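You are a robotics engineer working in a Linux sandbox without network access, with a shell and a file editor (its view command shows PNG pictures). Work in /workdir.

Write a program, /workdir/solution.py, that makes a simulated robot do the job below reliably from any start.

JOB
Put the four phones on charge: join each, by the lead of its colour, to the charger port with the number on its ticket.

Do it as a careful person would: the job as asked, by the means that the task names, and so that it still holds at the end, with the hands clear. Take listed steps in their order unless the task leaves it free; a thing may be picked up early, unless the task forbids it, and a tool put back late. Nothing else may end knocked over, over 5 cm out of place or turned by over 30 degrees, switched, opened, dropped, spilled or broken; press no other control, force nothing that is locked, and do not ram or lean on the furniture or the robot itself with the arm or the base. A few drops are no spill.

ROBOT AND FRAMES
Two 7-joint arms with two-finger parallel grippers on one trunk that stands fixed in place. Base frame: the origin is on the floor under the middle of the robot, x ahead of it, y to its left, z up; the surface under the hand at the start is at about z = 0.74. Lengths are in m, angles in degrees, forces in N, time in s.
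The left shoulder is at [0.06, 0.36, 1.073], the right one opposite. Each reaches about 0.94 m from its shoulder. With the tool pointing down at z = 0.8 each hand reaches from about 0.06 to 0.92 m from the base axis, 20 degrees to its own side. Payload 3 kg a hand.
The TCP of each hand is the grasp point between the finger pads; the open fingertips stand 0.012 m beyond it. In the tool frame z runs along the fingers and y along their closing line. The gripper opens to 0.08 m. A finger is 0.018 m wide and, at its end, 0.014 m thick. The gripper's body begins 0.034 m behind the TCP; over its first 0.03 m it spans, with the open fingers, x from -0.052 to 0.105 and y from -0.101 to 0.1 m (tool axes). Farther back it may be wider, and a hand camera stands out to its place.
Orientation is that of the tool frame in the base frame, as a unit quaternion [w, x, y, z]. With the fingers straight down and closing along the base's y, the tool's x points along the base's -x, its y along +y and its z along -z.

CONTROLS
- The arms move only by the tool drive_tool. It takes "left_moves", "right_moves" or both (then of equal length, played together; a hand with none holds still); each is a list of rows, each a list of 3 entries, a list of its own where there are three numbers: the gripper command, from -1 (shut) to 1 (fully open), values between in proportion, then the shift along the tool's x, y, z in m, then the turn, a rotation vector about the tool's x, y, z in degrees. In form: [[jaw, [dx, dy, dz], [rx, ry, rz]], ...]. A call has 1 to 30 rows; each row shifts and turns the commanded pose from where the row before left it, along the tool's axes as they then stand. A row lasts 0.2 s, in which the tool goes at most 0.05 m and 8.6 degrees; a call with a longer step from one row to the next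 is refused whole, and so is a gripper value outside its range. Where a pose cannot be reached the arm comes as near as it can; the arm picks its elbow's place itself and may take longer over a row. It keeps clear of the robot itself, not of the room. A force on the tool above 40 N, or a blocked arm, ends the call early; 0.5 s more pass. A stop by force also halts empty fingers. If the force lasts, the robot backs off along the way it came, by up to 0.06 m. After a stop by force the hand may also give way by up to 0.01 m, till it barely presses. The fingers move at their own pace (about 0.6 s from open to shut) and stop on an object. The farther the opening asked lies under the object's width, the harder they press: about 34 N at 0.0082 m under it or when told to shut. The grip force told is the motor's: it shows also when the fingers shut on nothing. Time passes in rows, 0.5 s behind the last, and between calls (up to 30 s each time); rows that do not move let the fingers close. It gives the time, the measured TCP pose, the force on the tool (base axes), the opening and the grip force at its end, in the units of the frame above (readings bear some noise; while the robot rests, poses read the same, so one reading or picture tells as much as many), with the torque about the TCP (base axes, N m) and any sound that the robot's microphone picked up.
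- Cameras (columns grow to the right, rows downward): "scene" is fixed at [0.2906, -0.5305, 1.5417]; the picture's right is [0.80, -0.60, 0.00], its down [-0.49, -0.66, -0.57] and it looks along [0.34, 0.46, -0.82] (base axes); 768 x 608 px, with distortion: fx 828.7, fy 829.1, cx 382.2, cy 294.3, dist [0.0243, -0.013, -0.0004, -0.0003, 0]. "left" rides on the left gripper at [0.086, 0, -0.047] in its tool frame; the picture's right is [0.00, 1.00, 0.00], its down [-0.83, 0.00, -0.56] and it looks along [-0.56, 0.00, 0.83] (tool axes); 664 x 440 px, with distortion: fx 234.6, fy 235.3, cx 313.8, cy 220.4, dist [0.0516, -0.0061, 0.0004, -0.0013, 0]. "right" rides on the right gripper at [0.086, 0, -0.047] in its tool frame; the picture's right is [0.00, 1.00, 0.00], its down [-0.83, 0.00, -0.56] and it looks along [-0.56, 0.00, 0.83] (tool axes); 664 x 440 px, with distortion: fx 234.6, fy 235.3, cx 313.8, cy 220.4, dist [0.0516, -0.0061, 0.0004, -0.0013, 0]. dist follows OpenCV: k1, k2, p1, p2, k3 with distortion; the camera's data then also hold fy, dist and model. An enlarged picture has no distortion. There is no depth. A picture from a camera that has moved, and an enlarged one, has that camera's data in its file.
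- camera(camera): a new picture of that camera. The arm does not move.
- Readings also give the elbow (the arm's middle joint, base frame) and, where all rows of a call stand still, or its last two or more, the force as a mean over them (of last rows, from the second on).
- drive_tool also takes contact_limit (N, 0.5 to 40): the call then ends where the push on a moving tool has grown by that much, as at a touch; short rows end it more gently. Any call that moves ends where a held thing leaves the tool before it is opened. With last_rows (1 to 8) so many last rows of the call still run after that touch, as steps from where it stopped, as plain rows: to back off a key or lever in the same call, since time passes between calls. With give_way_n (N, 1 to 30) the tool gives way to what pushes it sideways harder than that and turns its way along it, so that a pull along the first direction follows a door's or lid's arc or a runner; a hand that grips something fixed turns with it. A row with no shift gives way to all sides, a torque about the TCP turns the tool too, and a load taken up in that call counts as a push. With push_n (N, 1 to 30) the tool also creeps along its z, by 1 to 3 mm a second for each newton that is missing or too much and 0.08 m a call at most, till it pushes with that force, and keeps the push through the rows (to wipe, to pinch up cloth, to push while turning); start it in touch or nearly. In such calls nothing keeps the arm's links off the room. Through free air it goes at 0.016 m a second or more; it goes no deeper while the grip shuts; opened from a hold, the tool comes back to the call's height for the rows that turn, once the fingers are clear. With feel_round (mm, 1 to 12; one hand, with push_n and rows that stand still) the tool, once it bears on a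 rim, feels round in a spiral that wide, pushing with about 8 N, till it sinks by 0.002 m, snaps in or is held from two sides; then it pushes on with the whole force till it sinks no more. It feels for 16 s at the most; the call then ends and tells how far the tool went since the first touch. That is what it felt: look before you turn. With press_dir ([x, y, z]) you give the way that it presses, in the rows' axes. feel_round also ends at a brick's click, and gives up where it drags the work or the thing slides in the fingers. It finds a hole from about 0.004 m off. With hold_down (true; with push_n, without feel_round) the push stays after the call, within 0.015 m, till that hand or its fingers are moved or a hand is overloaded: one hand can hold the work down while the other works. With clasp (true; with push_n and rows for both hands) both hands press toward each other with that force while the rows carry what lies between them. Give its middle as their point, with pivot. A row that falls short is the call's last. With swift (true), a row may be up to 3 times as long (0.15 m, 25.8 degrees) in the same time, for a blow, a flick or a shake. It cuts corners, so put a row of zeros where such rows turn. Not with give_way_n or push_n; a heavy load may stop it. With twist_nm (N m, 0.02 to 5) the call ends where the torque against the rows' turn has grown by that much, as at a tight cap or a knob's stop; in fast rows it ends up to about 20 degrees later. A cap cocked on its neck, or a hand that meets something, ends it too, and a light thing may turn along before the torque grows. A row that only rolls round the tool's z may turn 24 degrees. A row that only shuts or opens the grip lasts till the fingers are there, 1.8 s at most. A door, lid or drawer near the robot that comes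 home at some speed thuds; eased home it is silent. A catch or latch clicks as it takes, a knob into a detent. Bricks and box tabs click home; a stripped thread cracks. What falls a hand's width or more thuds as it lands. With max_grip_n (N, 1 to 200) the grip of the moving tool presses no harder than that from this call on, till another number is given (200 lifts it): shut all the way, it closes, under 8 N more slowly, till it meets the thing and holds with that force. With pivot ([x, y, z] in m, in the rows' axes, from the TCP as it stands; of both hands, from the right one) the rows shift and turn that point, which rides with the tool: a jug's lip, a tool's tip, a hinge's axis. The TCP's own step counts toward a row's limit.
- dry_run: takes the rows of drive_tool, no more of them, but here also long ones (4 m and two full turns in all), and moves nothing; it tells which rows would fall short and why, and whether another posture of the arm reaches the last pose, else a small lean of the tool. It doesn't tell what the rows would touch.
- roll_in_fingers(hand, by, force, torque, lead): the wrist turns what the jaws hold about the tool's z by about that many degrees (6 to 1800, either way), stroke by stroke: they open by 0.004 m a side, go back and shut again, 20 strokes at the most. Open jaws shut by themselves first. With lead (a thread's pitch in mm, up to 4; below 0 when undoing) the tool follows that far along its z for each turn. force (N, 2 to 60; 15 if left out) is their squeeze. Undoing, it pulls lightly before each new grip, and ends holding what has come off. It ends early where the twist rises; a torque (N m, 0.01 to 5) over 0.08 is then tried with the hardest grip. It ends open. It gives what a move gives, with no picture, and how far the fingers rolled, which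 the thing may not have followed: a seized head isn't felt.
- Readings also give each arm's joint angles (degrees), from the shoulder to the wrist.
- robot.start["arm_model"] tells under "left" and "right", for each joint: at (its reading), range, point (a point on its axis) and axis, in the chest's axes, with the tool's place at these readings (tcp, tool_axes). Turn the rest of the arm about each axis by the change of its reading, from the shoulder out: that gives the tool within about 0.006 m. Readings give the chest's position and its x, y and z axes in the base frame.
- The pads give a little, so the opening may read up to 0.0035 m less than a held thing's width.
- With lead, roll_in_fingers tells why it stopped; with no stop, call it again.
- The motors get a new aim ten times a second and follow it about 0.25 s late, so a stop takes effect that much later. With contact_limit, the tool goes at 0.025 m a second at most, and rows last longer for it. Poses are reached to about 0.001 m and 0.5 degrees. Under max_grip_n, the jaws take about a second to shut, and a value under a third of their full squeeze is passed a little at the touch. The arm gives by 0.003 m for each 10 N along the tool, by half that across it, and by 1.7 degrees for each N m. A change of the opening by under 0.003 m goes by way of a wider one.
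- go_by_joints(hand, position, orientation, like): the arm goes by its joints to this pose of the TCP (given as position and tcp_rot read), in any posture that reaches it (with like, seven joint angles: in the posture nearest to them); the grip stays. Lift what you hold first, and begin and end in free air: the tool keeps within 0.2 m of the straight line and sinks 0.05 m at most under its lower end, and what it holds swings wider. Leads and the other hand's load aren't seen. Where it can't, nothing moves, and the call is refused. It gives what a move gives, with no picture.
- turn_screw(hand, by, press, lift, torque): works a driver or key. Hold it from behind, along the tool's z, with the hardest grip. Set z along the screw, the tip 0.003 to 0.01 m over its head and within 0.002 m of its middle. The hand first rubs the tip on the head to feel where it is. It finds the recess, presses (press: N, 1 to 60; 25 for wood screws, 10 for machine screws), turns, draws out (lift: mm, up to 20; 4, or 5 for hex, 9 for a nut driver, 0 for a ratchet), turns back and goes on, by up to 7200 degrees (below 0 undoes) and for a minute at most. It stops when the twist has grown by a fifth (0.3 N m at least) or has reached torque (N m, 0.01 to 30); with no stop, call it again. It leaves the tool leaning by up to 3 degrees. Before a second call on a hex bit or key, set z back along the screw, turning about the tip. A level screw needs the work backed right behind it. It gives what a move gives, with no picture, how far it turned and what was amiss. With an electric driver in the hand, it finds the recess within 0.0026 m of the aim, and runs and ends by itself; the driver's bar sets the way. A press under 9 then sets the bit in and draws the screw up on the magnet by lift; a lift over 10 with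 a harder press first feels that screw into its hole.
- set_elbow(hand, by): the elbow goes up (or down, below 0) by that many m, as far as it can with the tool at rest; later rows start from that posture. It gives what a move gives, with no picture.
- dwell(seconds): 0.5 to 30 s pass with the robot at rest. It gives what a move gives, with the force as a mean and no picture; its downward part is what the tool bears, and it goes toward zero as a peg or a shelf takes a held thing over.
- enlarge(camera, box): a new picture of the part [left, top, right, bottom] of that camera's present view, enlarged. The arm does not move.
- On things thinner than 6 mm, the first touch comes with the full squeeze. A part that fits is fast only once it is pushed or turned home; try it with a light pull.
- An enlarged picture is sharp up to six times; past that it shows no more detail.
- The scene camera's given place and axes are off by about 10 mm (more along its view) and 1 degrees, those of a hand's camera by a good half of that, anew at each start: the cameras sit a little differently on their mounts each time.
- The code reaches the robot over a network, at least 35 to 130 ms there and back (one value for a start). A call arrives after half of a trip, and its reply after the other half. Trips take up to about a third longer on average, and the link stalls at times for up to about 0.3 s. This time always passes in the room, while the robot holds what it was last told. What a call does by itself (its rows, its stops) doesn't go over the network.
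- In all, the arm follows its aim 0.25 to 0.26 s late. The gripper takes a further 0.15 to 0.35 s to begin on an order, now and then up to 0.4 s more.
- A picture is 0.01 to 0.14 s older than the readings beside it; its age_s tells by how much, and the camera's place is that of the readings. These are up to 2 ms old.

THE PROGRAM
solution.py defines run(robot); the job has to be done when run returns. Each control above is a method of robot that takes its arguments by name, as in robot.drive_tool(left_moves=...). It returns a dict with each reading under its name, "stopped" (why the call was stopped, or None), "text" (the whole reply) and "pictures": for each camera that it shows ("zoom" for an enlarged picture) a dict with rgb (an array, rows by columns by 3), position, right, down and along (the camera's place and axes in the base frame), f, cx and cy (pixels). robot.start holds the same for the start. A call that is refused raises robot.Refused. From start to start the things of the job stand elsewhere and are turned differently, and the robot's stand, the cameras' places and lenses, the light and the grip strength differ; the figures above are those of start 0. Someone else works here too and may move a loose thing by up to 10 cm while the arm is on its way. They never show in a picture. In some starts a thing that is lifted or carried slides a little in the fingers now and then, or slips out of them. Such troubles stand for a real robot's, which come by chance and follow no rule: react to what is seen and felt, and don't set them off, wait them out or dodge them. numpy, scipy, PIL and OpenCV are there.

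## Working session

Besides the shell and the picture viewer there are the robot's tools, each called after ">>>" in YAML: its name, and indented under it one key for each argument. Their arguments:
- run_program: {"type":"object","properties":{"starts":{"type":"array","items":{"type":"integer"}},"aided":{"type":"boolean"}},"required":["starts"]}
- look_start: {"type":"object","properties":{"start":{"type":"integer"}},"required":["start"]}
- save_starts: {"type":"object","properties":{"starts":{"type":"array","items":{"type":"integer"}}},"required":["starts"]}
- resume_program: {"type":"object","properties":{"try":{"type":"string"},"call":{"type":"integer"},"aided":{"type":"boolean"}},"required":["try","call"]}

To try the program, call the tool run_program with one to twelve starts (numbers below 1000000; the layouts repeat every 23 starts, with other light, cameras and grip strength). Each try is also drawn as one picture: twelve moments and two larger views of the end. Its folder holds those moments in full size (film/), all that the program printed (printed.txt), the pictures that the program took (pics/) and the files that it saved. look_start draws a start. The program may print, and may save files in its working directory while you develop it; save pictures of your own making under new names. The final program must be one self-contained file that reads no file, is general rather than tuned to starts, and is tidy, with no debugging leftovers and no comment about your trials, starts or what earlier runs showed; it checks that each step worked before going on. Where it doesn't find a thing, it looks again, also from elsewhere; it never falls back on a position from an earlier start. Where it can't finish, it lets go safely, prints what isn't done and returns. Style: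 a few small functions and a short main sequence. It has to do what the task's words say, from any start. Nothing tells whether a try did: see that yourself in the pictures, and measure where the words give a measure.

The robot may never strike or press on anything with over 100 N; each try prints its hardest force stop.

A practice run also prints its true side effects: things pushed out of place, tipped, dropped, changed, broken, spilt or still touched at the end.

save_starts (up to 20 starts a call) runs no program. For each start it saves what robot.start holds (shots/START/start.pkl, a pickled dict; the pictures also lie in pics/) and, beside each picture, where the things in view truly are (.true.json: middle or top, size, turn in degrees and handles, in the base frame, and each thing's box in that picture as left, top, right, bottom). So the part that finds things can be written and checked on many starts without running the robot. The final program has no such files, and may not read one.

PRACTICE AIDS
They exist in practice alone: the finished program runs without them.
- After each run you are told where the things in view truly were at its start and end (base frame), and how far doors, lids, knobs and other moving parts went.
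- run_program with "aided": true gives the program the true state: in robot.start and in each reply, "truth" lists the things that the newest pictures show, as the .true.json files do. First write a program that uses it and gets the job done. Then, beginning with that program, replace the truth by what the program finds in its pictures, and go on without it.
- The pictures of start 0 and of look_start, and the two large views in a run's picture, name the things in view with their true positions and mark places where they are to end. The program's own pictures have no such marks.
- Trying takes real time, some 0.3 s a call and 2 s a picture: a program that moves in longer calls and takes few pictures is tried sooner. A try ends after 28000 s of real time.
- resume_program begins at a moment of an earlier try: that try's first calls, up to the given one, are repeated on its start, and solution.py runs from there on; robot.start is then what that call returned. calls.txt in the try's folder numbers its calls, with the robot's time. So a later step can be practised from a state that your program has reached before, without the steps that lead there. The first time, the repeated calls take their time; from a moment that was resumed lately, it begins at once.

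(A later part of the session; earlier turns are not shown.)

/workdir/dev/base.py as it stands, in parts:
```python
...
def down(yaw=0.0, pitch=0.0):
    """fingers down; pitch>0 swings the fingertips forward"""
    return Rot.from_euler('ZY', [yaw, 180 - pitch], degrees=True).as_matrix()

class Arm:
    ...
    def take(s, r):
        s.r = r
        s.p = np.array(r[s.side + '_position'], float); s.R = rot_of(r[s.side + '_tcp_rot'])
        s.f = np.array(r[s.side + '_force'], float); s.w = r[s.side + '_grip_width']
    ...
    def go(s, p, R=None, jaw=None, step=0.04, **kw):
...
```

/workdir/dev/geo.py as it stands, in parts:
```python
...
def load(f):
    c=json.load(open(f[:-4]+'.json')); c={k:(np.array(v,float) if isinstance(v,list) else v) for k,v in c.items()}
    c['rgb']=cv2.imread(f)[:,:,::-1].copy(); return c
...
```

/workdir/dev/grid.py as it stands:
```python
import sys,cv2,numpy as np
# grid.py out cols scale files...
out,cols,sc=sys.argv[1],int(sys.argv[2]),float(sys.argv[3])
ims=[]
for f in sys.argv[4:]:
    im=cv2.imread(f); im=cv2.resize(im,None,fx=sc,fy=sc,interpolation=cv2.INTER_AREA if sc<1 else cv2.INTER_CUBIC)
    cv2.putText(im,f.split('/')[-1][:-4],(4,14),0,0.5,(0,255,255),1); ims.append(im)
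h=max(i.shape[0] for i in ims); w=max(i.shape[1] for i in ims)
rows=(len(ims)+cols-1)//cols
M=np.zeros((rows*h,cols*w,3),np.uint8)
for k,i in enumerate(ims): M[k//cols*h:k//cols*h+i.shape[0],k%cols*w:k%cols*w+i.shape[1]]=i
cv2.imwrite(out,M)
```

>>> run_program:
  starts: [0,8,19,20]

```text
start 0: the program ran to its end; ended at 46 s after 40 calls; force stops 0; side effects: none; picture: runs/005_start0/film.png
truly, at the start (base frame, m): red charging lead middle [0.616, 0.138, 0.742]; wide red plug middle [0.699, 0.113, 0.744], turned -126.0 degrees; narrow red plug middle [0.665, 0.067, 0.744], turned -126.0 degrees; yellow charging lead middle [0.597, -0.253, 0.743]; wide yellow plug middle [0.691, -0.257, 0.745], turned -111.0 degrees; narrow yellow plug middle [0.656, -0.311, 0.744], turned -113.0 degrees; blue charging lead middle [0.56, 0.287, 0.741]; wide blue plug middle [0.647, 0.289, 0.744], turned -107.0 degrees; narrow blue plug middle [0.63, 0.236, 0.744], turned -107.0 degrees; green charging lead middle [0.594, -0.161, 0.743]; wide green plug middle [0.632, -0.088, 0.744], turned -53.0 degrees; narrow green plug middle [0.688, -0.13, 0.744], turned -56.0 degrees
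truly, at the end (base frame, m): red charging lead middle [0.616, 0.138, 0.742]; wide red plug middle [0.699, 0.113, 0.744], turned -126.0 degrees; narrow red plug middle [0.665, 0.067, 0.744], turned -126.0 degrees; yellow charging lead middle [0.597, -0.253, 0.743]; wide yellow plug middle [0.691, -0.257, 0.745], turned -111.0 degrees; narrow yellow plug middle [0.656, -0.311, 0.744], turned -113.0 degrees; blue charging lead middle [0.56, 0.287, 0.741]; wide blue plug middle [0.647, 0.289, 0.744], turned -107.0 degrees; narrow blue plug middle [0.63, 0.236, 0.744], turned -107.0 degrees; green charging lead middle [0.594, -0.161, 0.743]; wide green plug middle [0.632, -0.088, 0.744], turned -53.0 degrees; narrow green plug middle [0.688, -0.13, 0.744], turned -56.0 degrees
.6  -0.24  0.98] -> [ 0.5997 -0.2402  0.9791] err [-0.3 -0.2 -0.9] [ 0.    0.11 -0.11] f [-0.1 -0.3  0.2] w 0.0801 t 3.1 []
right go [ 0.64 -0.12  0.9 ] -> [ 0.6416 -0.1203  0.8999] err [ 1.6 -0.3 -0.1] [-0.11  0.11 -0.11] f [0.  0.3 0.2] w 0.0801 t 4.7 []
right go [ 0.64 -0.24  0.88] -> [ 0.6396 -0.2397  0.8802] err [-0.4  0.3  0.2] [0.18 0.07 0.37] f [-0.7  0.4  0.1] w 0.0801 t 6.2 []
right go [ 0.66 -0.26  0.88] -> [ 0.6603 -0.2604  0.8801] err [ 0.3 -0.4  0.1] [0.11 0.04 0.24] f [-0.1 -0.4 -0.2] w 0.0801 t 8.2 []
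right go [ 0.66 -0.04  0.88] -> [ 0.6598 -0.0414  0.8809] err [-0.2 -1.4  0.9] [-0.32  0.12 -0.24] f [ 0.9 -0.8  0.1] w 0.0801 t 11.2 []
right go [ 0.66 -0.09  0.86] -> [ 0.6601 -0.0903  0.8604] err [ 0.1 -0.3  0.4] [ 0.05 -0.04  0.36] f [ 0.6 -0.3  0.6] w 0.0801 t 13.2 []
right go [ 0.68 -0.14  0.85] -> [ 0.6789 -0.1416  0.8502] err [-1.1 -1.6  0.2] [ 0.01 -0.13  0.11] f [ 0.   0.8 -0.1] w 0.0801 t 14.9 []
right go [ 0.66 -0.19  0.9 ] -> [ 0.6604 -0.1904  0.9003] err [ 0.4 -0.4  0.3] [0.09 0.07 0.05] f [ 0.7 -0.6 -0.1] w 0.0801 t 17.7 []
right go [ 0.66 -0.19  0.9 ] -> [ 0.6602 -0.1898  0.9001] err [0.2 0.2 0.1] [ 0.   -0.23 -0.23] f [ 0.3 -0.4 -0.3] w 0.0 t 20.4 []
right go [ 0.5  -0.42  1.05] -> [ 0.5    -0.42    1.0491] err [ 0.   0.  -0.9] [ 0.34 -0.11  0.11] f [ 0.4  0.1 -1.4] w 0.0797 t 24.5 []
left go [0.6  0.16 0.98] -> [0.6005 0.1598 0.9798] err [ 0.5 -0.2 -0.2] [0.11 0.11 0.  ] f [-0.2  0.3  0.2] w 0.0799 t 26.7 []
left go [0.64 0.04 0.9 ] -> [0.6387 0.0386 0.8972] err [-1.3 -1.4 -2.8] [0.23 0.11 0.  ] f [ 0.5 -0.3 -0.4] w 0.0799 t 28.2 []
left go [0.64 0.16 0.88] -> [0.6395 0.1605 0.8784] err [-0.5  0.5 -1.6] [0.11 0.05 0.01] f [-1.2  0.4 -1. ] w 0.0799 t 29.9 []
left go [0.66 0.18 0.88] -> [0.6592 0.1805 0.8799] err [-0.8  0.5 -0.1] [-0.18  0.19 -0.24] f [ 0.2 -0.3 -0.6] w 0.0799 t 31.9 []
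left go [ 0.66 -0.04  0.88] -> [ 0.6604 -0.0397  0.8789] err [ 0.4  0.3 -1.1] [ 0.19 -0.18 -0.12] f [ 0.8 -0.2 -0.1] w 0.0799 t 35.0 []
left go [0.66 0.01 0.86] -> [0.6598 0.0109 0.8595] err [-0.2  0.9 -0.5] [ 0.08 -0.17 -0.45] f [-0.3 -0.2  0. ] w 0.0799 t 37.0 []
left go [0.68 0.06 0.85] -> [0.6802 0.0599 0.85  ] err [ 0.2 -0.1  0. ] [-0.14  0.1  -0.33] f [-0.1 -0.7  1.3] w 0.0799 t 38.6 []
left go [0.66 0.11 0.9 ] -> [0.6603 0.1106 0.8991] err [ 0.3  0.6 -0.9] [ 0.07  0.09 -0.3 ] f [-0.9  0.6  0.3] w 0.0799 t 41.4 []
left go [0.66 0.11 0.9 ] -> [0.6599 0.1105 0.9003] err [-0.1  0.5  0.3] [ 0.   -0.11  0.  ] f [-0.5  1.2  0.4] w 0.0 t 44.1 []

start 8: the program ran to its end; ended at 46 s after 40 calls; force stops 0; side effects: none; picture: runs/005_start8/film.png
truly, at the start (base frame, m): red charging lead middle [0.621, -0.019, 0.742]; wide red plug middle [0.689, 0.035, 0.744], turned -71.0 degrees; narrow red plug middle [0.707, -0.018, 0.744], turned -71.0 degrees; yellow charging lead middle [0.726, -0.391, 0.742]; wide yellow plug middle [0.834, -0.365, 0.744], turned -93.0 degrees; narrow yellow plug middle [0.831, -0.421, 0.744], turned -93.0 degrees; blue charging lead middle [0.635, 0.206, 0.742]; wide blue plug middle [0.703, 0.26, 0.744], turned -70.0 degrees; narrow blue plug middle [0.722, 0.208, 0.744], turned -70.0 degrees; green charging lead middle [0.573, -0.198, 0.742]; wide green plug middle [0.624, -0.128, 0.744], turned -55.0 degrees; narrow green plug middle [0.656, -0.174, 0.744], turned -55.0 degrees
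truly, at the end (base frame, m): red charging lead middle [0.621, -0.019, 0.742]; wide red plug middle [0.689, 0.035, 0.744], turned -71.0 degrees; narrow red plug middle [0.707, -0.018, 0.744], turned -71.0 degrees; yellow charging lead middle [0.726, -0.391, 0.742]; wide yellow plug middle [0.834, -0.365, 0.744], turned -93.0 degrees; narrow yellow plug middle [0.831, -0.421, 0.744], turned -93.0 degrees; blue charging lead middle [0.635, 0.206, 0.742]; wide blue plug middle [0.703, 0.26, 0.744], turned -70.0 degrees; narrow blue plug middle [0.722, 0.208, 0.744], turned -70.0 degrees; green charging lead middle [0.573, -0.198, 0.742]; wide green plug middle [0.624, -0.128, 0.744], turned -55.0 degrees; narrow green plug middle [0.656, -0.174, 0.744], turned -55.0 degrees
 []
right go [ 0.6  -0.24  0.98] -> [ 0.5999 -0.2397  0.98  ] err [-0.1  0.3  0. ] [-0.11  0.23 -0.  ] f [-0.5  0.1  0.6] w 0.0801 t 3.4 []
right go [ 0.64 -0.12  0.9 ] -> [ 0.6391 -0.1192  0.8993] err [-0.9  0.8 -0.7] [-0.11  0.11 -0.  ] f [ 0.3 -0.6 -0.1] w 0.0801 t 4.9 []
right go [ 0.64 -0.24  0.88] -> [ 0.6385 -0.239   0.8796] err [-1.5  1.  -0.4] [-0.13  0.07  0.1 ] f [ 0.3  0.2 -0.5] w 0.0801 t 6.5 []
right go [ 0.66 -0.26  0.88] -> [ 0.6596 -0.2591  0.8803] err [-0.4  0.9  0.3] [-0.11 -0.04  0.13] f [-0.7 -0.1  0.9] w 0.0801 t 8.3 []
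right go [ 0.66 -0.04  0.88] -> [ 0.6596 -0.0401  0.8788] err [-0.4 -0.1 -1.2] [-0.4  -0.1  -0.13] f [ 0.1 -0.3  0.1] w 0.0801 t 11.2 []
right go [ 0.66 -0.09  0.86] -> [ 0.6593 -0.0884  0.8602] err [-0.7  1.6  0.2] [-0.06 -0.04  0.34] f [-0.1  0.8 -0.7] w 0.0801 t 13.1 []
right go [ 0.68 -0.14  0.85] -> [ 0.6792 -0.1394  0.8506] err [-0.8  0.6  0.6] [ 0.11 -0.02 -0.01] f [ 0.8  0.  -0.2] w 0.0801 t 14.6 []
right go [ 0.66 -0.19  0.9 ] -> [ 0.6607 -0.1894  0.9005] err [0.7 0.6 0.5] [0.02 0.16 0.46] f [-0.7  0.  -0.1] w 0.0801 t 17.2 []
right go [ 0.66 -0.19  0.9 ] -> [ 0.6603 -0.1894  0.9   ] err [0.3 0.6 0. ] [ 0.11  0.   -0.11] f [-0.4 -0.1 -0.3] w 0.0002 t 19.9 []
right go [ 0.5  -0.42  1.05] -> [ 0.5002 -0.4193  1.0494] err [ 0.2  0.7 -0.6] [-0.11  0.11  0.34] f [-0.2 -0.3 -1. ] w 0.0801 t 23.8 []
left go [0.6  0.16 0.98] -> [0.6006 0.1617 0.9797] err [ 0.6  1.7 -0.3] [ 0.    0.   -0.11] f [ 0.6  0.4 -0.6] w 0.08 t 26.7 []
left go [0.64 0.04 0.9 ] -> [0.6396 0.041  0.8997] err [-0.4  1.  -0.3] [0. 0. 0.] f [-0.3  0.6  0.3] w 0.08 t 28.9 []
left go [0.64 0.16 0.88] -> [0.6393 0.1588 0.8811] err [-0.7 -1.2  1.1] [-0.3   0.05 -0.39] f [ 0.6 -0.5  0.2] w 0.08 t 30.5 []
left go [0.66 0.18 0.88] -> [0.6601 0.1797 0.8796] err [ 0.1 -0.3 -0.4] [-0.25 -0.03 -0.24] f [-0.4  0.6 -0.5] w 0.08 t 32.4 []
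left go [ 0.66 -0.04  0.88] -> [ 0.6596 -0.0394  0.8799] err [-0.4  0.6 -0.1] [ 0.32  0.12 -0.12] f [0.7 0.1 0.1] w 0.08 t 35.3 []
left go [0.66 0.01 0.86] -> [0.66   0.0095 0.8605] err [ 0.  -0.5  0.5] [ 0.04  0.08 -0.23] f [-0.7 -1.2  0.1] w 0.08 t 37.2 []
left go [0.68 0.06 0.85] -> [0.68   0.0599 0.8498] err [ 0.  -0.1 -0.2] [ 0.08 -0.24 -0.35] f [0.5 0.1 0.1] w 0.08 t 38.8 []
left go [0.66 0.11 0.9 ] -> [0.6609 0.1097 0.9007] err [ 0.9 -0.3  0.7] [ 0.    0.   -0.21] f [ 0.6  0.2 -0.6] w 0.08 t 41.5 []
left go [0.66 0.11 0.9 ] -> [0.6604 0.11   0.9002] err [0.4 0.  0.2] [-0.23  0.   -0.34] f [ 0.8 -0.6 -0.1] w 0.0 t 44.3 []

start 19: the program ran to its end; ended at 49 s after 40 calls; force stops 0; side effects: none; picture: runs/005_start19/film.png
truly, at the start (base frame, m): red charging lead middle [0.587, -0.072, 0.742]; wide red plug middle [0.657, -0.021, 0.744], turned -73.0 degrees; narrow red plug middle [0.673, -0.075, 0.744], turned -73.0 degrees; yellow charging lead middle [0.625, -0.383, 0.742]; wide yellow plug middle [0.718, -0.392, 0.744], turned -122.0 degrees; narrow yellow plug middle [0.689, -0.44, 0.744], turned -122.0 degrees; blue charging lead middle [0.558, 0.153, 0.741]; wide blue plug middle [0.606, 0.225, 0.744], turned -52.0 degrees; narrow blue plug middle [0.64, 0.181, 0.744], turned -52.0 degrees; green charging lead middle [0.615, -0.231, 0.742]; wide green plug middle [0.698, -0.254, 0.744], turned -124.0 degrees; narrow green plug middle [0.667, -0.3, 0.744], turned -124.0 degrees
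truly, at the end (base frame, m): red charging lead middle [0.587, -0.072, 0.742]; wide red plug middle [0.657, -0.021, 0.744], turned -73.0 degrees; narrow red plug middle [0.673, -0.075, 0.744], turned -73.0 degrees; yellow charging lead middle [0.625, -0.383, 0.742]; wide yellow plug middle [0.718, -0.392, 0.744], turned -122.0 degrees; narrow yellow plug middle [0.689, -0.44, 0.744], turned -122.0 degrees; blue charging lead middle [0.558, 0.153, 0.741]; wide blue plug middle [0.606, 0.225, 0.744], turned -52.0 degrees; narrow blue plug middle [0.64, 0.181, 0.744], turned -52.0 degrees; green charging lead middle [0.615, -0.231, 0.742]; wide green plug middle [0.698, -0.254, 0.744], turned -124.0 degrees; narrow green plug middle [0.667, -0.3, 0.744], turned -124.0 degrees
ht go [ 0.6  -0.24  0.98] -> [ 0.6002 -0.2407  0.9833] err [ 0.2 -0.7  3.3] [-0.11  0.23 -0.  ] f [0.3 0.1 1.2] w 0.0799 t 4.0 []
right go [ 0.64 -0.12  0.9 ] -> [ 0.6406 -0.1201  0.9013] err [ 0.6 -0.1  1.3] [-0.11  0.11 -0.11] f [-0.7 -0.8  1.3] w 0.0799 t 5.4 []
right go [ 0.64 -0.24  0.88] -> [ 0.6428 -0.2406  0.8791] err [ 2.8 -0.6 -0.9] [-0.1  -0.06 -0.13] f [-0.2 -0.3 -0.5] w 0.0799 t 7.1 []
right go [ 0.66 -0.26  0.88] -> [ 0.6598 -0.2596  0.8795] err [-0.2  0.4 -0.5] [ 0.07  0.15 -0.01] f [-1.1  0.1 -0.1] w 0.0799 t 9.1 []
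right go [ 0.66 -0.04  0.88] -> [ 0.6589 -0.0374  0.8797] err [-1.1  2.6 -0.3] [-0.11  0.04 -0.13] f [0.1 0.1 0.3] w 0.0799 t 12.1 []
right go [ 0.66 -0.09  0.86] -> [ 0.659  -0.0899  0.8609] err [-1.   0.1  0.9] [-0.11 -0.15 -0.02] f [-0.4  0.2  0. ] w 0.0799 t 14.0 []
right go [ 0.68 -0.14  0.85] -> [ 0.6805 -0.1393  0.8487] err [ 0.5  0.7 -1.3] [0.12 0.1  0.1 ] f [-0.3 -0.8 -1. ] w 0.0799 t 15.6 []
right go [ 0.66 -0.19  0.9 ] -> [ 0.6604 -0.1886  0.9006] err [0.4 1.4 0.6] [-0.14  0.18  0.05] f [-0.2 -0.5 -0.1] w 0.0799 t 19.0 []
right go [ 0.66 -0.19  0.9 ] -> [ 0.6612 -0.1896  0.9003] err [1.2 0.4 0.3] [ 0.11 -0.11  0.23] f [ 0.   0.4 -0.3] w 0.0 t 22.4 []
right go [ 0.5  -0.42  1.05] -> [ 0.4992 -0.4198  1.0497] err [-0.8  0.2 -0.3] [-0.   -0.11  0.23] f [ 0.8 -0.7  0.2] w 0.0799 t 26.2 []
left go [0.6  0.16 0.98] -> [0.6017 0.161  0.9827] err [1.7 1.  2.7] [0. 0. 0.] f [ 0.4 -0.5 -0.8] w 0.0801 t 29.2 []
left go [0.64 0.04 0.9 ] -> [0.6379 0.041  0.9006] err [-2.1  1.   0.6] [0.11 0.11 0.  ] f [-0.3 -0.5 -0.1] w 0.0801 t 31.0 []
left go [0.64 0.16 0.88] -> [0.6402 0.1608 0.8789] err [ 0.2  0.8 -1.1] [ 0.14  0.18 -0.21] f [-0.6 -0.7  0.5] w 0.0801 t 33.2 []
left go [0.66 0.18 0.88] -> [0.6595 0.1796 0.8781] err [-0.5 -0.4 -1.9] [-0.11  0.04 -0.39] f [-0.4  0.4 -0.3] w 0.0801 t 35.0 []
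left go [ 0.66 -0.04  0.88] -> [ 0.6612 -0.0385  0.8779] err [ 1.2  1.5 -2.1] [0.22 0.08 0.5 ] f [ 0.2  0.  -0.1] w 0.0801 t 37.9 []
left go [0.66 0.01 0.86] -> [0.6592 0.0108 0.8594] err [-0.8  0.8 -0.6] [ 0.13  0.08 -0.09] f [-0.2 -0.1 -0.2] w 0.0801 t 39.9 []
left go [0.68 0.06 0.85] -> [0.68   0.0604 0.8492] err [ 0.   0.4 -0.8] [ 0.22 -0.02 -0.13] f [-0.2 -0.1  0.3] w 0.0801 t 42.2 []
left go [0.66 0.11 0.9 ] -> [0.6604 0.1107 0.8997] err [ 0.4  0.7 -0.3] [-0.09  0.07 -0.05] f [0.4 0.4 0.7] w 0.0801 t 45.0 []
left go [0.66 0.11 0.9 ] -> [0.6603 0.1099 0.899 ] err [ 0.3 -0.1 -1. ] [-0.23 -0.11  0.34] f [ 0.3  0.8 -0.2] w 0.0002 t 47.6 []

start 20: the program ran to its end; ended at 45 s after 40 calls; force stops 0; side effects: none; picture: runs/005_start20/film.png
truly, at the start (base frame, m): red charging lead middle [0.646, 0.03, 0.745]; wide red plug middle [0.725, 0.11, 0.744], turned -58.0 degrees; narrow red plug middle [0.749, 0.063, 0.744], turned -57.0 degrees; yellow charging lead middle [0.691, -0.377, 0.742]; wide yellow plug middle [0.777, -0.391, 0.744], turned -118.0 degrees; narrow yellow plug middle [0.751, -0.44, 0.744], turned -118.0 degrees; blue charging lead middle [0.537, 0.207, 0.737]; wide blue plug middle [0.591, 0.275, 0.744], turned -57.0 degrees; narrow blue plug middle [0.621, 0.228, 0.744], turned -57.0 degrees; green charging lead middle [0.634, -0.023, 0.742]; wide green plug middle [0.711, 0.017, 0.744], turned -82.0 degrees; narrow green plug middle [0.719, -0.039, 0.744], turned -82.0 degrees
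truly, at the end (base frame, m): red charging lead middle [0.646, 0.03, 0.745]; wide red plug middle [0.725, 0.11, 0.744], turned -58.0 degrees; narrow red plug middle [0.749, 0.063, 0.744], turned -57.0 degrees; yellow charging lead middle [0.691, -0.377, 0.742]; wide yellow plug middle [0.777, -0.391, 0.744], turned -118.0 degrees; narrow yellow plug middle [0.751, -0.44, 0.744], turned -118.0 degrees; blue charging lead middle [0.537, 0.207, 0.737]; wide blue plug middle [0.591, 0.275, 0.744], turned -57.0 degrees; narrow blue plug middle [0.621, 0.228, 0.744], turned -57.0 degrees; green charging lead middle [0.634, -0.023, 0.742]; wide green plug middle [0.711, 0.017, 0.744], turned -82.0 degrees; narrow green plug middle [0.719, -0.039, 0.744], turned -82.0 degrees
 []
right go [ 0.6  -0.24  0.98] -> [ 0.5995 -0.2401  0.9795] err [-0.5 -0.1 -0.5] [-0.11  0.   -0.11] f [-0.1  0.   0. ] w 0.08 t 3.0 []
right go [ 0.64 -0.12  0.9 ] -> [ 0.6397 -0.119   0.9005] err [-0.3  1.   0.5] [-0.11  0.11 -0.11] f [-0.2 -0.6  0.2] w 0.08 t 4.7 []
right go [ 0.64 -0.24  0.88] -> [ 0.6405 -0.2385  0.8799] err [ 0.5  1.5 -0.1] [ 0.01 -0.06 -0.11] f [ 0.7 -0.1 -0.5] w 0.08 t 6.3 []
right go [ 0.66 -0.26  0.88] -> [ 0.6599 -0.2597  0.8803] err [-0.1  0.3  0.3] [0.03 0.25 0.35] f [-0.1 -0.8 -0.1] w 0.08 t 8.2 []
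right go [ 0.66 -0.04  0.88] -> [ 0.6603 -0.0404  0.8796] err [ 0.3 -0.4 -0.4] [-0.28  0.23 -0.13] f [ 0.5 -0.1 -1. ] w 0.08 t 11.2 []
right go [ 0.66 -0.09  0.86] -> [ 0.6607 -0.0894  0.8601] err [0.7 0.6 0.1] [-0.23 -0.04 -0.04] f [-0.7  0.4 -0.5] w 0.08 t 13.1 []
right go [ 0.68 -0.14  0.85] -> [ 0.6797 -0.1389  0.8513] err [-0.3  1.1  1.3] [0.01 0.1  0.11] f [-0.6  1.2  1.3] w 0.08 t 14.6 []
right go [ 0.66 -0.19  0.9 ] -> [ 0.6604 -0.1898  0.9003] err [0.4 0.2 0.3] [0.09 0.07 0.05] f [ 0.4 -0.3  0.1] w 0.08 t 17.4 []
right go [ 0.66 -0.19  0.9 ] -> [ 0.6604 -0.1902  0.8996] err [ 0.4 -0.2 -0.4] [-0.11  0.11 -0.23] f [-0.3  0.7  1. ] w 0.0003 t 20.1 []
right go [ 0.5  -0.42  1.05] -> [ 0.5003 -0.4197  1.0509] err [0.3 0.3 0.9] [-0.   -0.34  0.34] f [-0.9  0.3 -0.1] w 0.0799 t 24.0 []
left go [0.6  0.16 0.98] -> [0.6001 0.1595 0.9784] err [ 0.1 -0.5 -1.6] [0.23 0.11 0.  ] f [ 1.3  0.3 -0.4] w 0.0799 t 26.3 []
left go [0.64 0.04 0.9 ] -> [0.64   0.0397 0.8989] err [ 0.  -0.3 -1.1] [0.11 0.11 0.  ] f [-0.9  0.6  0.2] w 0.0799 t 27.8 []
left go [0.64 0.16 0.88] -> [0.6396 0.1598 0.8791] err [-0.4 -0.2 -0.9] [-0.44 -0.17 -0.17] f [-0.3 -0.7 -0.3] w 0.0799 t 29.3 []
left go [0.66 0.18 0.88] -> [0.66   0.1798 0.8792] err [ 0.  -0.2 -0.8] [-0.15 -0.07 -0.24] f [ 0.3 -0.2  0.6] w 0.0799 t 31.4 []
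left go [ 0.66 -0.04  0.88] -> [ 0.66   -0.0401  0.8798] err [ 0.  -0.1 -0.2] [ 0.22  0.08 -0.01] f [0.9 0.5 0.7] w 0.0799 t 34.3 []
left go [0.66 0.01 0.86] -> [0.6598 0.0091 0.8599] err [-0.2 -0.9 -0.1] [ 0.04 -0.04 -0.23] f [ 0.6 -0.1 -0.5] w 0.0799 t 36.2 []
left go [0.68 0.06 0.85] -> [0.68   0.0599 0.8501] err [ 0.  -0.1  0.1] [ 0.11 -0.02 -0.01] f [ 0.4  0.5 -0.1] w 0.0799 t 37.9 []
left go [0.66 0.11 0.9 ] -> [0.6602 0.1097 0.8996] err [ 0.2 -0.3 -0.4] [ 0.25 -0.05 -0.21] f [-0.6  0.3  0.5] w 0.0799 t 40.7 []
left go [0.66 0.11 0.9 ] -> [0.6601 0.1094 0.8996] err [ 0.1 -0.6 -0.4] [ 0.23 -0.11  0.  ] f [ 0.6  0.  -0.3] w 0.0 t 43.5 []
```

```bash
ls /workdir/runs
```

```text
002_start1
004_start0
005_start0
005_start19
005_start20
005_start8
```

```bash
cd /workdir; cat > dev/cal1.py <<'E'
import sys,pickle,time; sys.path.insert(0,'dev')
import numpy as np, cv2
from scipy.spatial.transform import Rotation as Rot
from scipy.optimize import least_squares
np.set_printoptions(suppress=True,precision=3,linewidth=200)
class View:
    def __init__(s,c,m):
        s.c=c; s.rgb=c['rgb']; s.m=m
        s.K=np.array([[c['f'],0,c['cx']],[0,c.get('fy',c['f']),c['cy']],[0,0,1.]]); s.dist=np.array(c.get('dist',np.zeros(5)),float)
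        s.A0=Rot.from_matrix(np.array([c['right'],c['down'],c['along']]).T).as_matrix(); s.p0=np.array(c['position'])
    def pose(s,m=None):
        m=s.m if m is None else m
        return s.p0+s.A0@m[:3], s.A0@Rot.from_rotvec(m[3:6]).as_matrix()
    def norm(s,P,m=None):
        p,A=s.pose(m); q=(P-p)@A; return q[...,:2]/np.maximum(q[...,2:],1e-3)
    def px(s,P):
        n=s.norm(P); x,y=n[...,0],n[...,1]; r2=np.minimum(x*x+y*y,5); k1,k2,p1,p2,k3=s.dist
        g=1+r2*(k1+r2*(k2+r2*k3))
        return np.stack([s.K[0,0]*(x*g+2*p1*x*y+p2*(r2+2*x*x))+s.K[0,2], s.K[1,1]*(y*g+p1*(r2+2*y*y)+2*p2*x*y)+s.K[1,2]],-1)
    def hit(s,n,z,m=None):
        p,A=s.pose(m)
        if m is not None and len(m)>7: n=n*(1+m[7]+m[8]*(n**2).sum(1,keepdims=True))
        d=np.c_[n,np.ones(len(n))]@A.T; return p+d*((z-p[2])/d[:,2])[:,None]
def ortho(v,o,shape,res,z,img):
    g=np.mgrid[:shape[0],:shape[1]]; P=np.stack([o[0]+g[0]*res,o[1]+g[1]*res,np.full(shape,z)],-1)
    uv=v.px(P).astype(np.float32); return cv2.remap(img,uv[...,0],uv[...,1],cv2.INTER_LINEAR)
def calib(views,yc,free=7,verbose=False):
    m=np.zeros(free); m[6]=0.74; res=0.001; o=np.array([0.50,yc-0.25]); shape=(270,500)
    for it,(rad,h) in enumerate([(14,14),(4,10),(3,10)]):
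        O=[]
        for v in views:
            v.m=m[:6]; f=v.rgb.astype(np.float32); mx=f.max(2); sat=(mx-f.min(2))/(mx+10)
            ok=(cv2.blur(sat,(3,3))<0.25).astype(np.float32); ok[295:]=0
            g=ortho(v,o,shape,res,m[6],np.log(f.mean(2)+10)); k=ortho(v,o,shape,res,m[6],ok)>0.99
            g=cv2.GaussianBlur(g,(0,0),0.8)-cv2.GaussianBlur(g,(0,0),3)
            k=cv2.erode(k.astype(np.uint8),np.ones((2*h+9,2*h+9)),borderValue=0)
            O.append((g,k))
        M=[]
        for i in range(len(views)):
            for j in range(i):
                a,b=[],[]
                for r in range(h+rad,shape[0]-h-rad,15):
                    for c in range(h+rad,shape[1]-h-rad,15):
                        if not(O[i][1][r,c] and O[j][1][r,c]): continue
                        s=cv2.matchTemplate(O[j][0][r-h-rad:r+h+rad+1,c-h-rad:c+h+rad+1],O[i][0][r-h:r+h+1,c-h:c+h+1],cv2.TM_CCOEFF_NORMED)
                        u,w=np.unravel_index(s.argmax(),s.shape)
                        if s[u,w]<0.7 or min(u,w)==0 or max(u,w)==2*rad: continue
                        cu=2*s[u,w]-s[u+1,w]-s[u-1,w]; cw=2*s[u,w]-s[u,w+1]-s[u,w-1]
                        if min(cu,cw)<0.05: continue
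                        du=(s[u+1,w]-s[u-1,w])/2/cu; dw=(s[u,w+1]-s[u,w-1])/2/cw
                        a.append([o[0]+r*res,o[1]+c*res,m[6]]); b.append([o[0]+(r+u+du-rad)*res,o[1]+(c+w+dw-rad)*res,m[6]])
                if a: M.append((i,j,views[i].norm(np.array(a)),views[j].norm(np.array(b))))
        def resid(x): return np.concatenate([(views[i].hit(a,x[6],x)-views[j].hit(b,x[6],x))[:,:2].ravel() for i,j,a,b in M])*1000
        sol=least_squares(resid,m,loss='soft_l1',f_scale=1,x_scale=0.005)
        sol=least_squares(resid,sol.x,loss='cauchy',f_scale=0.3,x_scale=0.005); m=sol.x
        e=resid(m)
        if verbose: print(it,len(e)//2,np.median(abs(e)).round(3),m[:3]*1000,np.degrees(m[3:6]),m[6].round(4),m[7:])
    print(len(views),len(e)//2,np.median(abs(e)).round(3),m[:3]*1000,np.degrees(m[3:6]),m[6].round(4),m[7:])
    for v in views: v.m=m[:6]
    return m
if __name__=='__main__':
  out={}
  for st in (0,8,19,20):
    D=pickle.load(open(f'runs/005_start{st}/views.pkl','rb'))
    for side,yc in(('right',-0.18),('left',0.1)):
        V=[View(d['cam'],np.zeros(6)) for d in D if d['side']==side]
        print(st,side); t=time.time()
        out[st,side]=calib(V[:8],yc)
        calib(V[:8],yc,9)
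        calib([V[i] for i in (1,2,3,4,6)],yc)
        calib([V[i] for i in (0,5,7,4)],yc)
  pickle.dump(out,open('dev/cal1.pkl','wb'))
E
time python3 dev/cal1.py
```

```text
0 right
8 3048 0.165 [-3.697  2.902  8.357] [0.034 0.199 0.001] 0.7397 []
8 3038 0.169 [-3.635  2.91   8.547] [0.039 0.187 0.007] 0.7397 [0.001 0.   ]
5 1102 0.103 [-4.328  2.722  8.093] [-0.061  0.275 -0.044] 0.7399 []
4 576 0.093 [-3.487  2.362  9.045] [0.068 0.165 0.103] 0.7386 []
0 left
8 3484 0.2 [ 4.892 -2.93  -3.769] [-0.013 -0.389  0.483] 0.7415 []
8 3504 0.199 [ 4.869 -2.97  -4.296] [-0.016 -0.383  0.489] 0.7414 [-0.001 -0.002]
5 1277 0.168 [ 6.081 -2.813 -3.411] [ 0.092 -0.528  0.677] 0.7407 []
4 670 0.101 [ 4.169 -1.83  -4.22 ] [ 0.236 -0.258  0.273] 0.7414 []
8 right
8 3040 0.139 [1.086 4.032 0.973] [-0.593  0.049 -0.192] 0.7402 []
8 3032 0.139 [1.112 4.029 1.235] [-0.594  0.044 -0.194] 0.7403 [0.001 0.001]
5 1096 0.114 [0.705 3.809 0.685] [-0.546  0.085 -0.259] 0.7398 []
4 563 0.093 [1.111 4.347 1.364] [-0.514  0.054 -0.098] 0.7401 []
8 left
8 2718 0.143 [ 5.718 -1.102 -2.683] [-0.158 -0.262 -0.279] 0.7417 []
8 2718 0.144 [ 5.685 -1.113 -2.566] [-0.158 -0.254 -0.282] 0.7417 [ 0.001 -0.001]
5 1005 0.118 [ 6.062 -1.441 -3.004] [-0.157 -0.329 -0.251] 0.7413 []
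4 461 0.116 [ 5.765 -0.083 -2.828] [-0.029 -0.282 -0.342] 0.7423 []
19 right
8 2601 0.205 [-2.748  0.023  3.037] [-0.747  0.409  0.253] 0.7392 []
8 2614 0.201 [-2.843  0.009  2.592] [-0.75   0.432  0.251] 0.7392 [-0.002 -0.   ]
5 940 0.163 [-2.609  0.877  2.691] [-0.59   0.366  0.244] 0.7396 []
4 492 0.112 [-2.445  0.314  3.134] [-0.618  0.349  0.433] 0.7387 []
19 left
8 3265 0.21 [ 3.838 -3.838 10.834] [-0.123  0.008 -0.192] 0.7401 []
8 3272 0.209 [ 3.791 -3.887 10.677] [-0.127  0.02  -0.187] 0.74 [-0.    -0.001]
5 1161 0.132 [ 3.248 -2.312 10.556] [-0.033  0.075 -0.311] 0.7414 []
4 568 0.157 [ 3.303 -4.084 10.693] [-0.061  0.141 -0.303] 0.7393 []
20 right
8 3697 0.106 [2.286 2.768 5.373] [0.329 0.473 0.02 ] 0.7394 []
8 3711 0.107 [2.293 2.768 5.133] [0.33  0.469 0.018] 0.7393 [-0.001 -0.001]
5 1413 0.1 [2.514 2.921 4.752] [0.304 0.457 0.095] 0.7399 []
4 664 0.06 [1.986 2.706 5.838] [0.327 0.525 0.055] 0.7392 []
20 left
8 2656 0.107 [-1.647 -3.523 -2.44 ] [-0.21   0.766 -0.148] 0.7405 []
8 2666 0.105 [-1.674 -3.54  -2.521] [-0.212  0.773 -0.145] 0.7405 [ 0.    -0.001]
5 994 0.087 [-1.314 -3.318 -2.131] [-0.155  0.728 -0.072] 0.7402 []
4 385 0.106 [-1.939 -2.937 -2.649] [-0.093  0.818 -0.24 ] 0.7406 []
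real	1m44.163s
user	2m1.069s
sys	0m8.107s
```

```bash
cd /workdir; cat > dev/e3.py <<'E'
def run(robot):
    import sys; sys.stdout = open('log.txt', 'w', buffering=1)
    L, a = Arm(robot, 'left'), Arm(robot, 'right')
    L.go([0.5, 0.42, 1.05], down())
    out = []
    def snap(box=None):
        r = robot.camera(camera=a.side) if box is None else robot.enlarge(camera=a.side, box=box)
        c = list(r['pictures'].values())[0]
        out.append(dict(side=a.side, cam=c, p=a.p, R=a.R, w=a.w))
        print('   cam', c['position'], c['along'], c['right'], c['age_s'], list(r)[:5])
    for tgt, pit in (([0.64, -0.04, 0.86], 0), ([0.66, -0.16, 0.84], 15), ([0.66, 0.03, 0.82], 10)):
        a.go(tgt, down(0, pit)); snap(); snap()
        for k in range(3):
            a.take(robot.dwell(seconds=0.5)); print(a.p, a.r['right_tcp_rot'], a.r['right_joint angles']); snap()
    for d in ([0.001, 0, 0], [0, 0.0005, 0], [0, 0, -0.0005], [0, 0.0005, 0], [0, -0.001, 0], [0, 0, 0.002]):
        a.go(a.cp + d); snap()
    for y in (-0.04, -0.18, -0.27):
      for x, z, pit in ((0.70, 0.80, 10), (0.70, 0.84, 0), (0.66, 0.80, 15)):
        a.go([x, y, z], down(0, pit)); robot.dwell(seconds=0.5); snap(); snap([230, 200, 400, 313])
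    pickle.dump(out, open('views.pkl', 'wb'))
E
cat dev/base.py dev/e3.py > solution.py
```

```text
(no output)
```

>>> run_program:
  starts: [19]

```text
start 19: the program ran to its end; ended at 45 s after 76 calls; force stops 0; side effects: none; picture: runs/006_start19/film.png
truly, at the start (base frame, m): red charging lead middle [0.587, -0.072, 0.742]; wide red plug middle [0.657, -0.021, 0.744], turned -73.0 degrees; narrow red plug middle [0.673, -0.075, 0.744], turned -73.0 degrees; yellow charging lead middle [0.625, -0.383, 0.742]; wide yellow plug middle [0.718, -0.392, 0.744], turned -122.0 degrees; narrow yellow plug middle [0.689, -0.44, 0.744], turned -122.0 degrees; blue charging lead middle [0.558, 0.153, 0.741]; wide blue plug middle [0.606, 0.225, 0.744], turned -52.0 degrees; narrow blue plug middle [0.64, 0.181, 0.744], turned -52.0 degrees; green charging lead middle [0.615, -0.231, 0.742]; wide green plug middle [0.698, -0.254, 0.744], turned -124.0 degrees; narrow green plug middle [0.667, -0.3, 0.744], turned -124.0 degrees
truly, at the end (base frame, m): red charging lead middle [0.587, -0.072, 0.742]; wide red plug middle [0.657, -0.021, 0.744], turned -73.0 degrees; narrow red plug middle [0.673, -0.075, 0.744], turned -73.0 degrees; yellow charging lead middle [0.625, -0.383, 0.742]; wide yellow plug middle [0.718, -0.392, 0.744], turned -122.0 degrees; narrow yellow plug middle [0.689, -0.44, 0.744], turned -122.0 degrees; blue charging lead middle [0.558, 0.153, 0.741]; wide blue plug middle [0.606, 0.225, 0.744], turned -52.0 degrees; narrow blue plug middle [0.64, 0.181, 0.744], turned -52.0 degrees; green charging lead middle [0.615, -0.231, 0.742]; wide green plug middle [0.698, -0.254, 0.744], turned -124.0 degrees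; narrow green plug middle [0.667, -0.3, 0.744], turned -124.0 degrees
```

```bash
cd /workdir; head -50 runs/006_start19/log.txt | cut -c1-170
```

```text
left go [0.5  0.42 1.05] -> [0.5002 0.4202 1.0526] err [0.2 0.2 2.6] [-0.23  0.   -0.11] f [-0.1  0.2  0.7] w 0.0801 t 2.4 []
right go [ 0.64 -0.04  0.86] -> [ 0.6384 -0.0361  0.8586] err [-1.6  3.9 -1.4] [-0.11  0.23 -0.11] f [0.3 0.2 0.7] w 0.0799 t 5.0 []
   cam [ 0.5533 -0.0358  0.9055] [ 0.5592 -0.003  -0.829 ] [ 0.0013  1.     -0.0028] 0.047 ['stopped', 'text', 'taken', 'pictures']
   cam [ 0.5532 -0.0358  0.9053] [ 0.5595 -0.0024 -0.8288] [ 0.001   1.     -0.0023] 0.026 ['stopped', 'text', 'taken', 'pictures']
[ 0.6383 -0.0359  0.8581] [0.0, 0.001, 1.0, 0.0] [17.3, 35.9, 13.2, 100.8, -11.0, 44.6, 36.1]
   cam [ 0.553 -0.036  0.905] [ 0.5615 -0.0016 -0.8275] [ 0.0014  1.     -0.0011] 0.028 ['stopped', 'text', 'taken', 'pictures']
[ 0.6383 -0.0359  0.8581] [0.0, 0.001, 1.0, 0.0] [17.3, 35.9, 13.2, 100.8, -11.0, 44.6, 36.1]
   cam [ 0.553 -0.036  0.905] [ 0.5615 -0.0016 -0.8275] [ 0.0014  1.     -0.0011] 0.034 ['stopped', 'text', 'taken', 'pictures']
[ 0.6383 -0.0359  0.8581] [0.0, 0.001, 1.0, 0.0] [17.3, 35.9, 13.2, 100.8, -11.0, 44.6, 36.1]
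   cam [ 0.553 -0.036  0.905] [ 0.5615 -0.0016 -0.8275] [ 0.0014  1.     -0.0011] 0.035 ['stopped', 'text', 'taken', 'pictures']
right go [ 0.66 -0.16  0.84] -> [ 0.6605 -0.1585  0.8405] err [0.5 1.5 0.5] [ 0.42 -0.06  0.29] f [-0.3  0.3  0.3] w 0.0799 t 10.0 []
   cam [ 0.5654 -0.1596  0.8633] [ 0.7573  0.0056 -0.653 ] [-0.0041  1.      0.0038] 0.037 ['stopped', 'text', 'taken', 'pictures']
   cam [ 0.5654 -0.1597  0.8633] [ 0.7571  0.0048 -0.6533] [-0.0036  1.      0.0033] 0.05 ['stopped', 'text', 'taken', 'pictures']
[ 0.6605 -0.159   0.8405] [0.13, -0.002, 0.991, 0.002] [13.4, 30.0, 4.3, 118.5, -20.3, 18.1, 35.2]
   cam [ 0.5655 -0.1596  0.8635] [ 0.7564  0.0043 -0.6541] [-0.0038  1.      0.0023] 0.039 ['stopped', 'text', 'taken', 'pictures']
[ 0.6605 -0.159   0.8404] [0.13, -0.002, 0.991, 0.002] [13.4, 30.0, 4.3, 118.5, -20.3, 18.1, 35.2]
   cam [ 0.5655 -0.1596  0.8634] [ 0.7564  0.0044 -0.6541] [-0.0038  1.      0.0023] 0.054 ['stopped', 'text', 'taken', 'pictures']
[ 0.6605 -0.159   0.8404] [0.13, -0.002, 0.991, 0.002] [13.4, 30.0, 4.3, 118.5, -20.3, 18.1, 35.2]
   cam [ 0.5655 -0.1596  0.8634] [ 0.7564  0.0044 -0.6541] [-0.0039  1.      0.0023] 0.046 ['stopped', 'text', 'taken', 'pictures']
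right go [0.66 0.03 0.82] -> [0.664  0.0288 0.8188] err [ 4.  -1.2 -1.2] [-0.08  0.36 -0.35] f [ 0.   0.1 -0.4] w 0.0799 t 15.2 []
   cam [0.5718 0.0293 0.8508] [ 0.6934 -0.0045 -0.7205] [ 0.0046  1.     -0.002 ] 0.027 ['stopped', 'text', 'taken', 'pictures']
   cam [0.5716 0.0295 0.8506] [ 0.6936 -0.0032 -0.7203] [ 0.0035  1.     -0.0012] 0.027 ['stopped', 'text', 'taken', 'pictures']
[0.6639 0.0289 0.819 ] [0.085, 0.002, 0.996, 0.0] [27.7, 45.3, 6.5, 92.1, -17.0, 35.6, 45.3]
   cam [0.5717 0.029  0.8506] [ 0.6942 -0.0028 -0.7198] [ 3.7e-03  1.0e+00 -3.0e-04] 0.042 ['stopped', 'text', 'taken', 'pictures']
[0.6639 0.0289 0.819 ] [0.085, 0.002, 0.996, 0.0] [27.7, 45.3, 6.5, 92.1, -17.0, 35.6, 45.3]
   cam [0.5717 0.029  0.8506] [ 0.6942 -0.0029 -0.7198] [ 3.7e-03  1.0e+00 -3.0e-04] 0.034 ['stopped', 'text', 'taken', 'pictures']
[0.6639 0.0289 0.819 ] [0.085, 0.002, 0.996, 0.0] [27.7, 45.3, 6.5, 92.1, -17.0, 35.6, 45.3]
   cam [0.5717 0.029  0.8506] [ 0.6942 -0.0029 -0.7198] [ 3.7e-03  1.0e+00 -3.0e-04] 0.049 ['stopped', 'text', 'taken', 'pictures']
right go [0.661 0.03  0.82 ] -> [0.6639 0.0289 0.819 ] err [ 2.9 -1.1 -1. ] [ 0.02  0.24 -0.23] f [-0.5 -0.8 -0.4] w 0.0799 t 19.6 []
   cam [0.5717 0.029  0.8506] [ 0.6942 -0.0029 -0.7198] [ 3.7e-03  1.0e+00 -3.0e-04] 0.031 ['stopped', 'text', 'taken', 'pictures']
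right go [0.661  0.0305 0.82  ] -> [0.6634 0.0297 0.8199] err [ 2.4 -0.8 -0.1] [ 0.02  0.24 -0.23] f [ 0.1  0.  -0.2] w 0.0799 t 20.5 []
   cam [0.5707 0.0299 0.8517] [ 0.6943 -0.0026 -0.7197] [ 3.6e-03  1.0e+00 -1.0e-04] 0.03 ['stopped', 'text', 'taken', 'pictures']
right go [0.661  0.0305 0.8195] -> [0.6632 0.0297 0.8189] err [ 2.2 -0.8 -0.6] [ 0.02  0.24 -0.23] f [ 0.8 -0.4 -0.2] w 0.0799 t 21.4 []
   cam [0.571  0.0295 0.8505] [ 0.6942 -0.0026 -0.7198] [ 3.2e-03  1.0e+00 -7.0e-04] 0.056 ['stopped', 'text', 'taken', 'pictures']
right go [0.661  0.031  0.8195] -> [0.6625 0.0309 0.8191] err [ 1.5 -0.1 -0.4] [ 0.02  0.24 -0.23] f [ 0.3 -0.5 -0.5] w 0.0799 t 22.3 []
   cam [0.5701 0.0308 0.8508] [ 0.6943 -0.0027 -0.7197] [ 3.7e-03  1.0e+00 -4.0e-04] 0.025 ['stopped', 'text', 'taken', 'pictures']
right go [0.661  0.03   0.8195] -> [0.6617 0.0296 0.8191] err [ 0.7 -0.4 -0.4] [ 0.02  0.24 -0.23] f [ 0.1 -0.1  0. ] w 0.0799 t 23.1 []
   cam [0.5696 0.0298 0.851 ] [ 0.6941 -0.0026 -0.7199] [ 3.6e-03  1.0e+00 -1.0e-04] 0.037 ['stopped', 'text', 'taken', 'pictures']
right go [0.661  0.03   0.8215] -> [0.6618 0.0297 0.8217] err [ 0.8 -0.3  0.2] [ 0.02  0.24 -0.23] f [ 0.2 -0.2 -0.1] w 0.0799 t 24.0 []
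   cam [0.5694 0.03   0.8532] [ 0.6941 -0.0029 -0.7198] [ 3.7e-03  1.0e+00 -6.0e-04] 0.053 ['stopped', 'text', 'taken', 'pictures']
right go [ 0.7  -0.04  0.8 ] -> [ 0.6994 -0.0405  0.8021] err [-0.6 -0.5  2.1] [ 0.12  0.36 -0.1 ] f [-0.4  0.2 -0.1] w 0.0799 t 25.2 []
   cam [ 0.6078 -0.0413  0.8336] [ 0.6942 -0.0032 -0.7198] [ 3.8e-03  1.0e+00 -7.0e-04] 0.033 ['stopped', 'text', 'taken', 'pictures']
   cam [ 0.6078 -0.0413  0.8336] [ 0.6943 -0.0032 -0.7198] [ 3.9e-03  1.0e+00 -7.0e-04] 0.046 ['stopped', 'text', '3.93 times; it has an f, cx and cy of its own', 'pictur
right go [ 0.7  -0.04  0.84] -> [ 0.6991 -0.0416  0.8427] err [-0.9 -1.6  2.7] [0.11 0.   0.  ] f [ 1.4 -0.3  0.5] w 0.0799 t 27.5 []
   cam [ 0.6137 -0.0416  0.8895] [ 5.611e-01 -7.000e-04 -8.278e-01] [2.1e-03 1.0e+00 6.0e-04] 0.03 ['stopped', 'text', 'taken', 'pictures']
   cam [ 0.6137 -0.0416  0.8895] [ 5.611e-01 -7.000e-04 -8.278e-01] [2.1e-03 1.0e+00 6.0e-04] 0.053 ['stopped', 'text', '3.93 times; it has an f, cx and cy of its own', '
right go [ 0.66 -0.04  0.8 ] -> [ 0.6578 -0.0411  0.8033] err [-2.2 -1.1  3.3] [-0.01 -0.17  0.11] f [0.  0.1 0. ] w 0.0799 t 29.7 []
   cam [ 0.5628 -0.0409  0.826 ] [ 7.558e-01 -3.000e-04 -6.548e-01] [-0.0024  1.     -0.0033] 0.037 ['stopped', 'text', 'taken', 'pictures']
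   cam [ 0.5628 -0.0409  0.826 ] [ 7.558e-01 -3.000e-04 -6.548e-01] [-0.0025  1.     -0.0033] 0.051 ['stopped', 'text', '3.93 times; it has an f, cx and cy of its own', '
right go [ 0.7  -0.18  0.8 ] -> [ 0.7006 -0.1802  0.8005] err [ 0.6 -0.2  0.5] [ 0.11 -0.21  0.01] f [ 0.  -1.  -1.1] w 0.0799 t 32.5 []
```

```bash
cd /workdir; python3 dev/grid.py dev/g.png 3 0.8 $(ls runs/006_start19/pics/*zoom.png )
```

```text
(no output)
```

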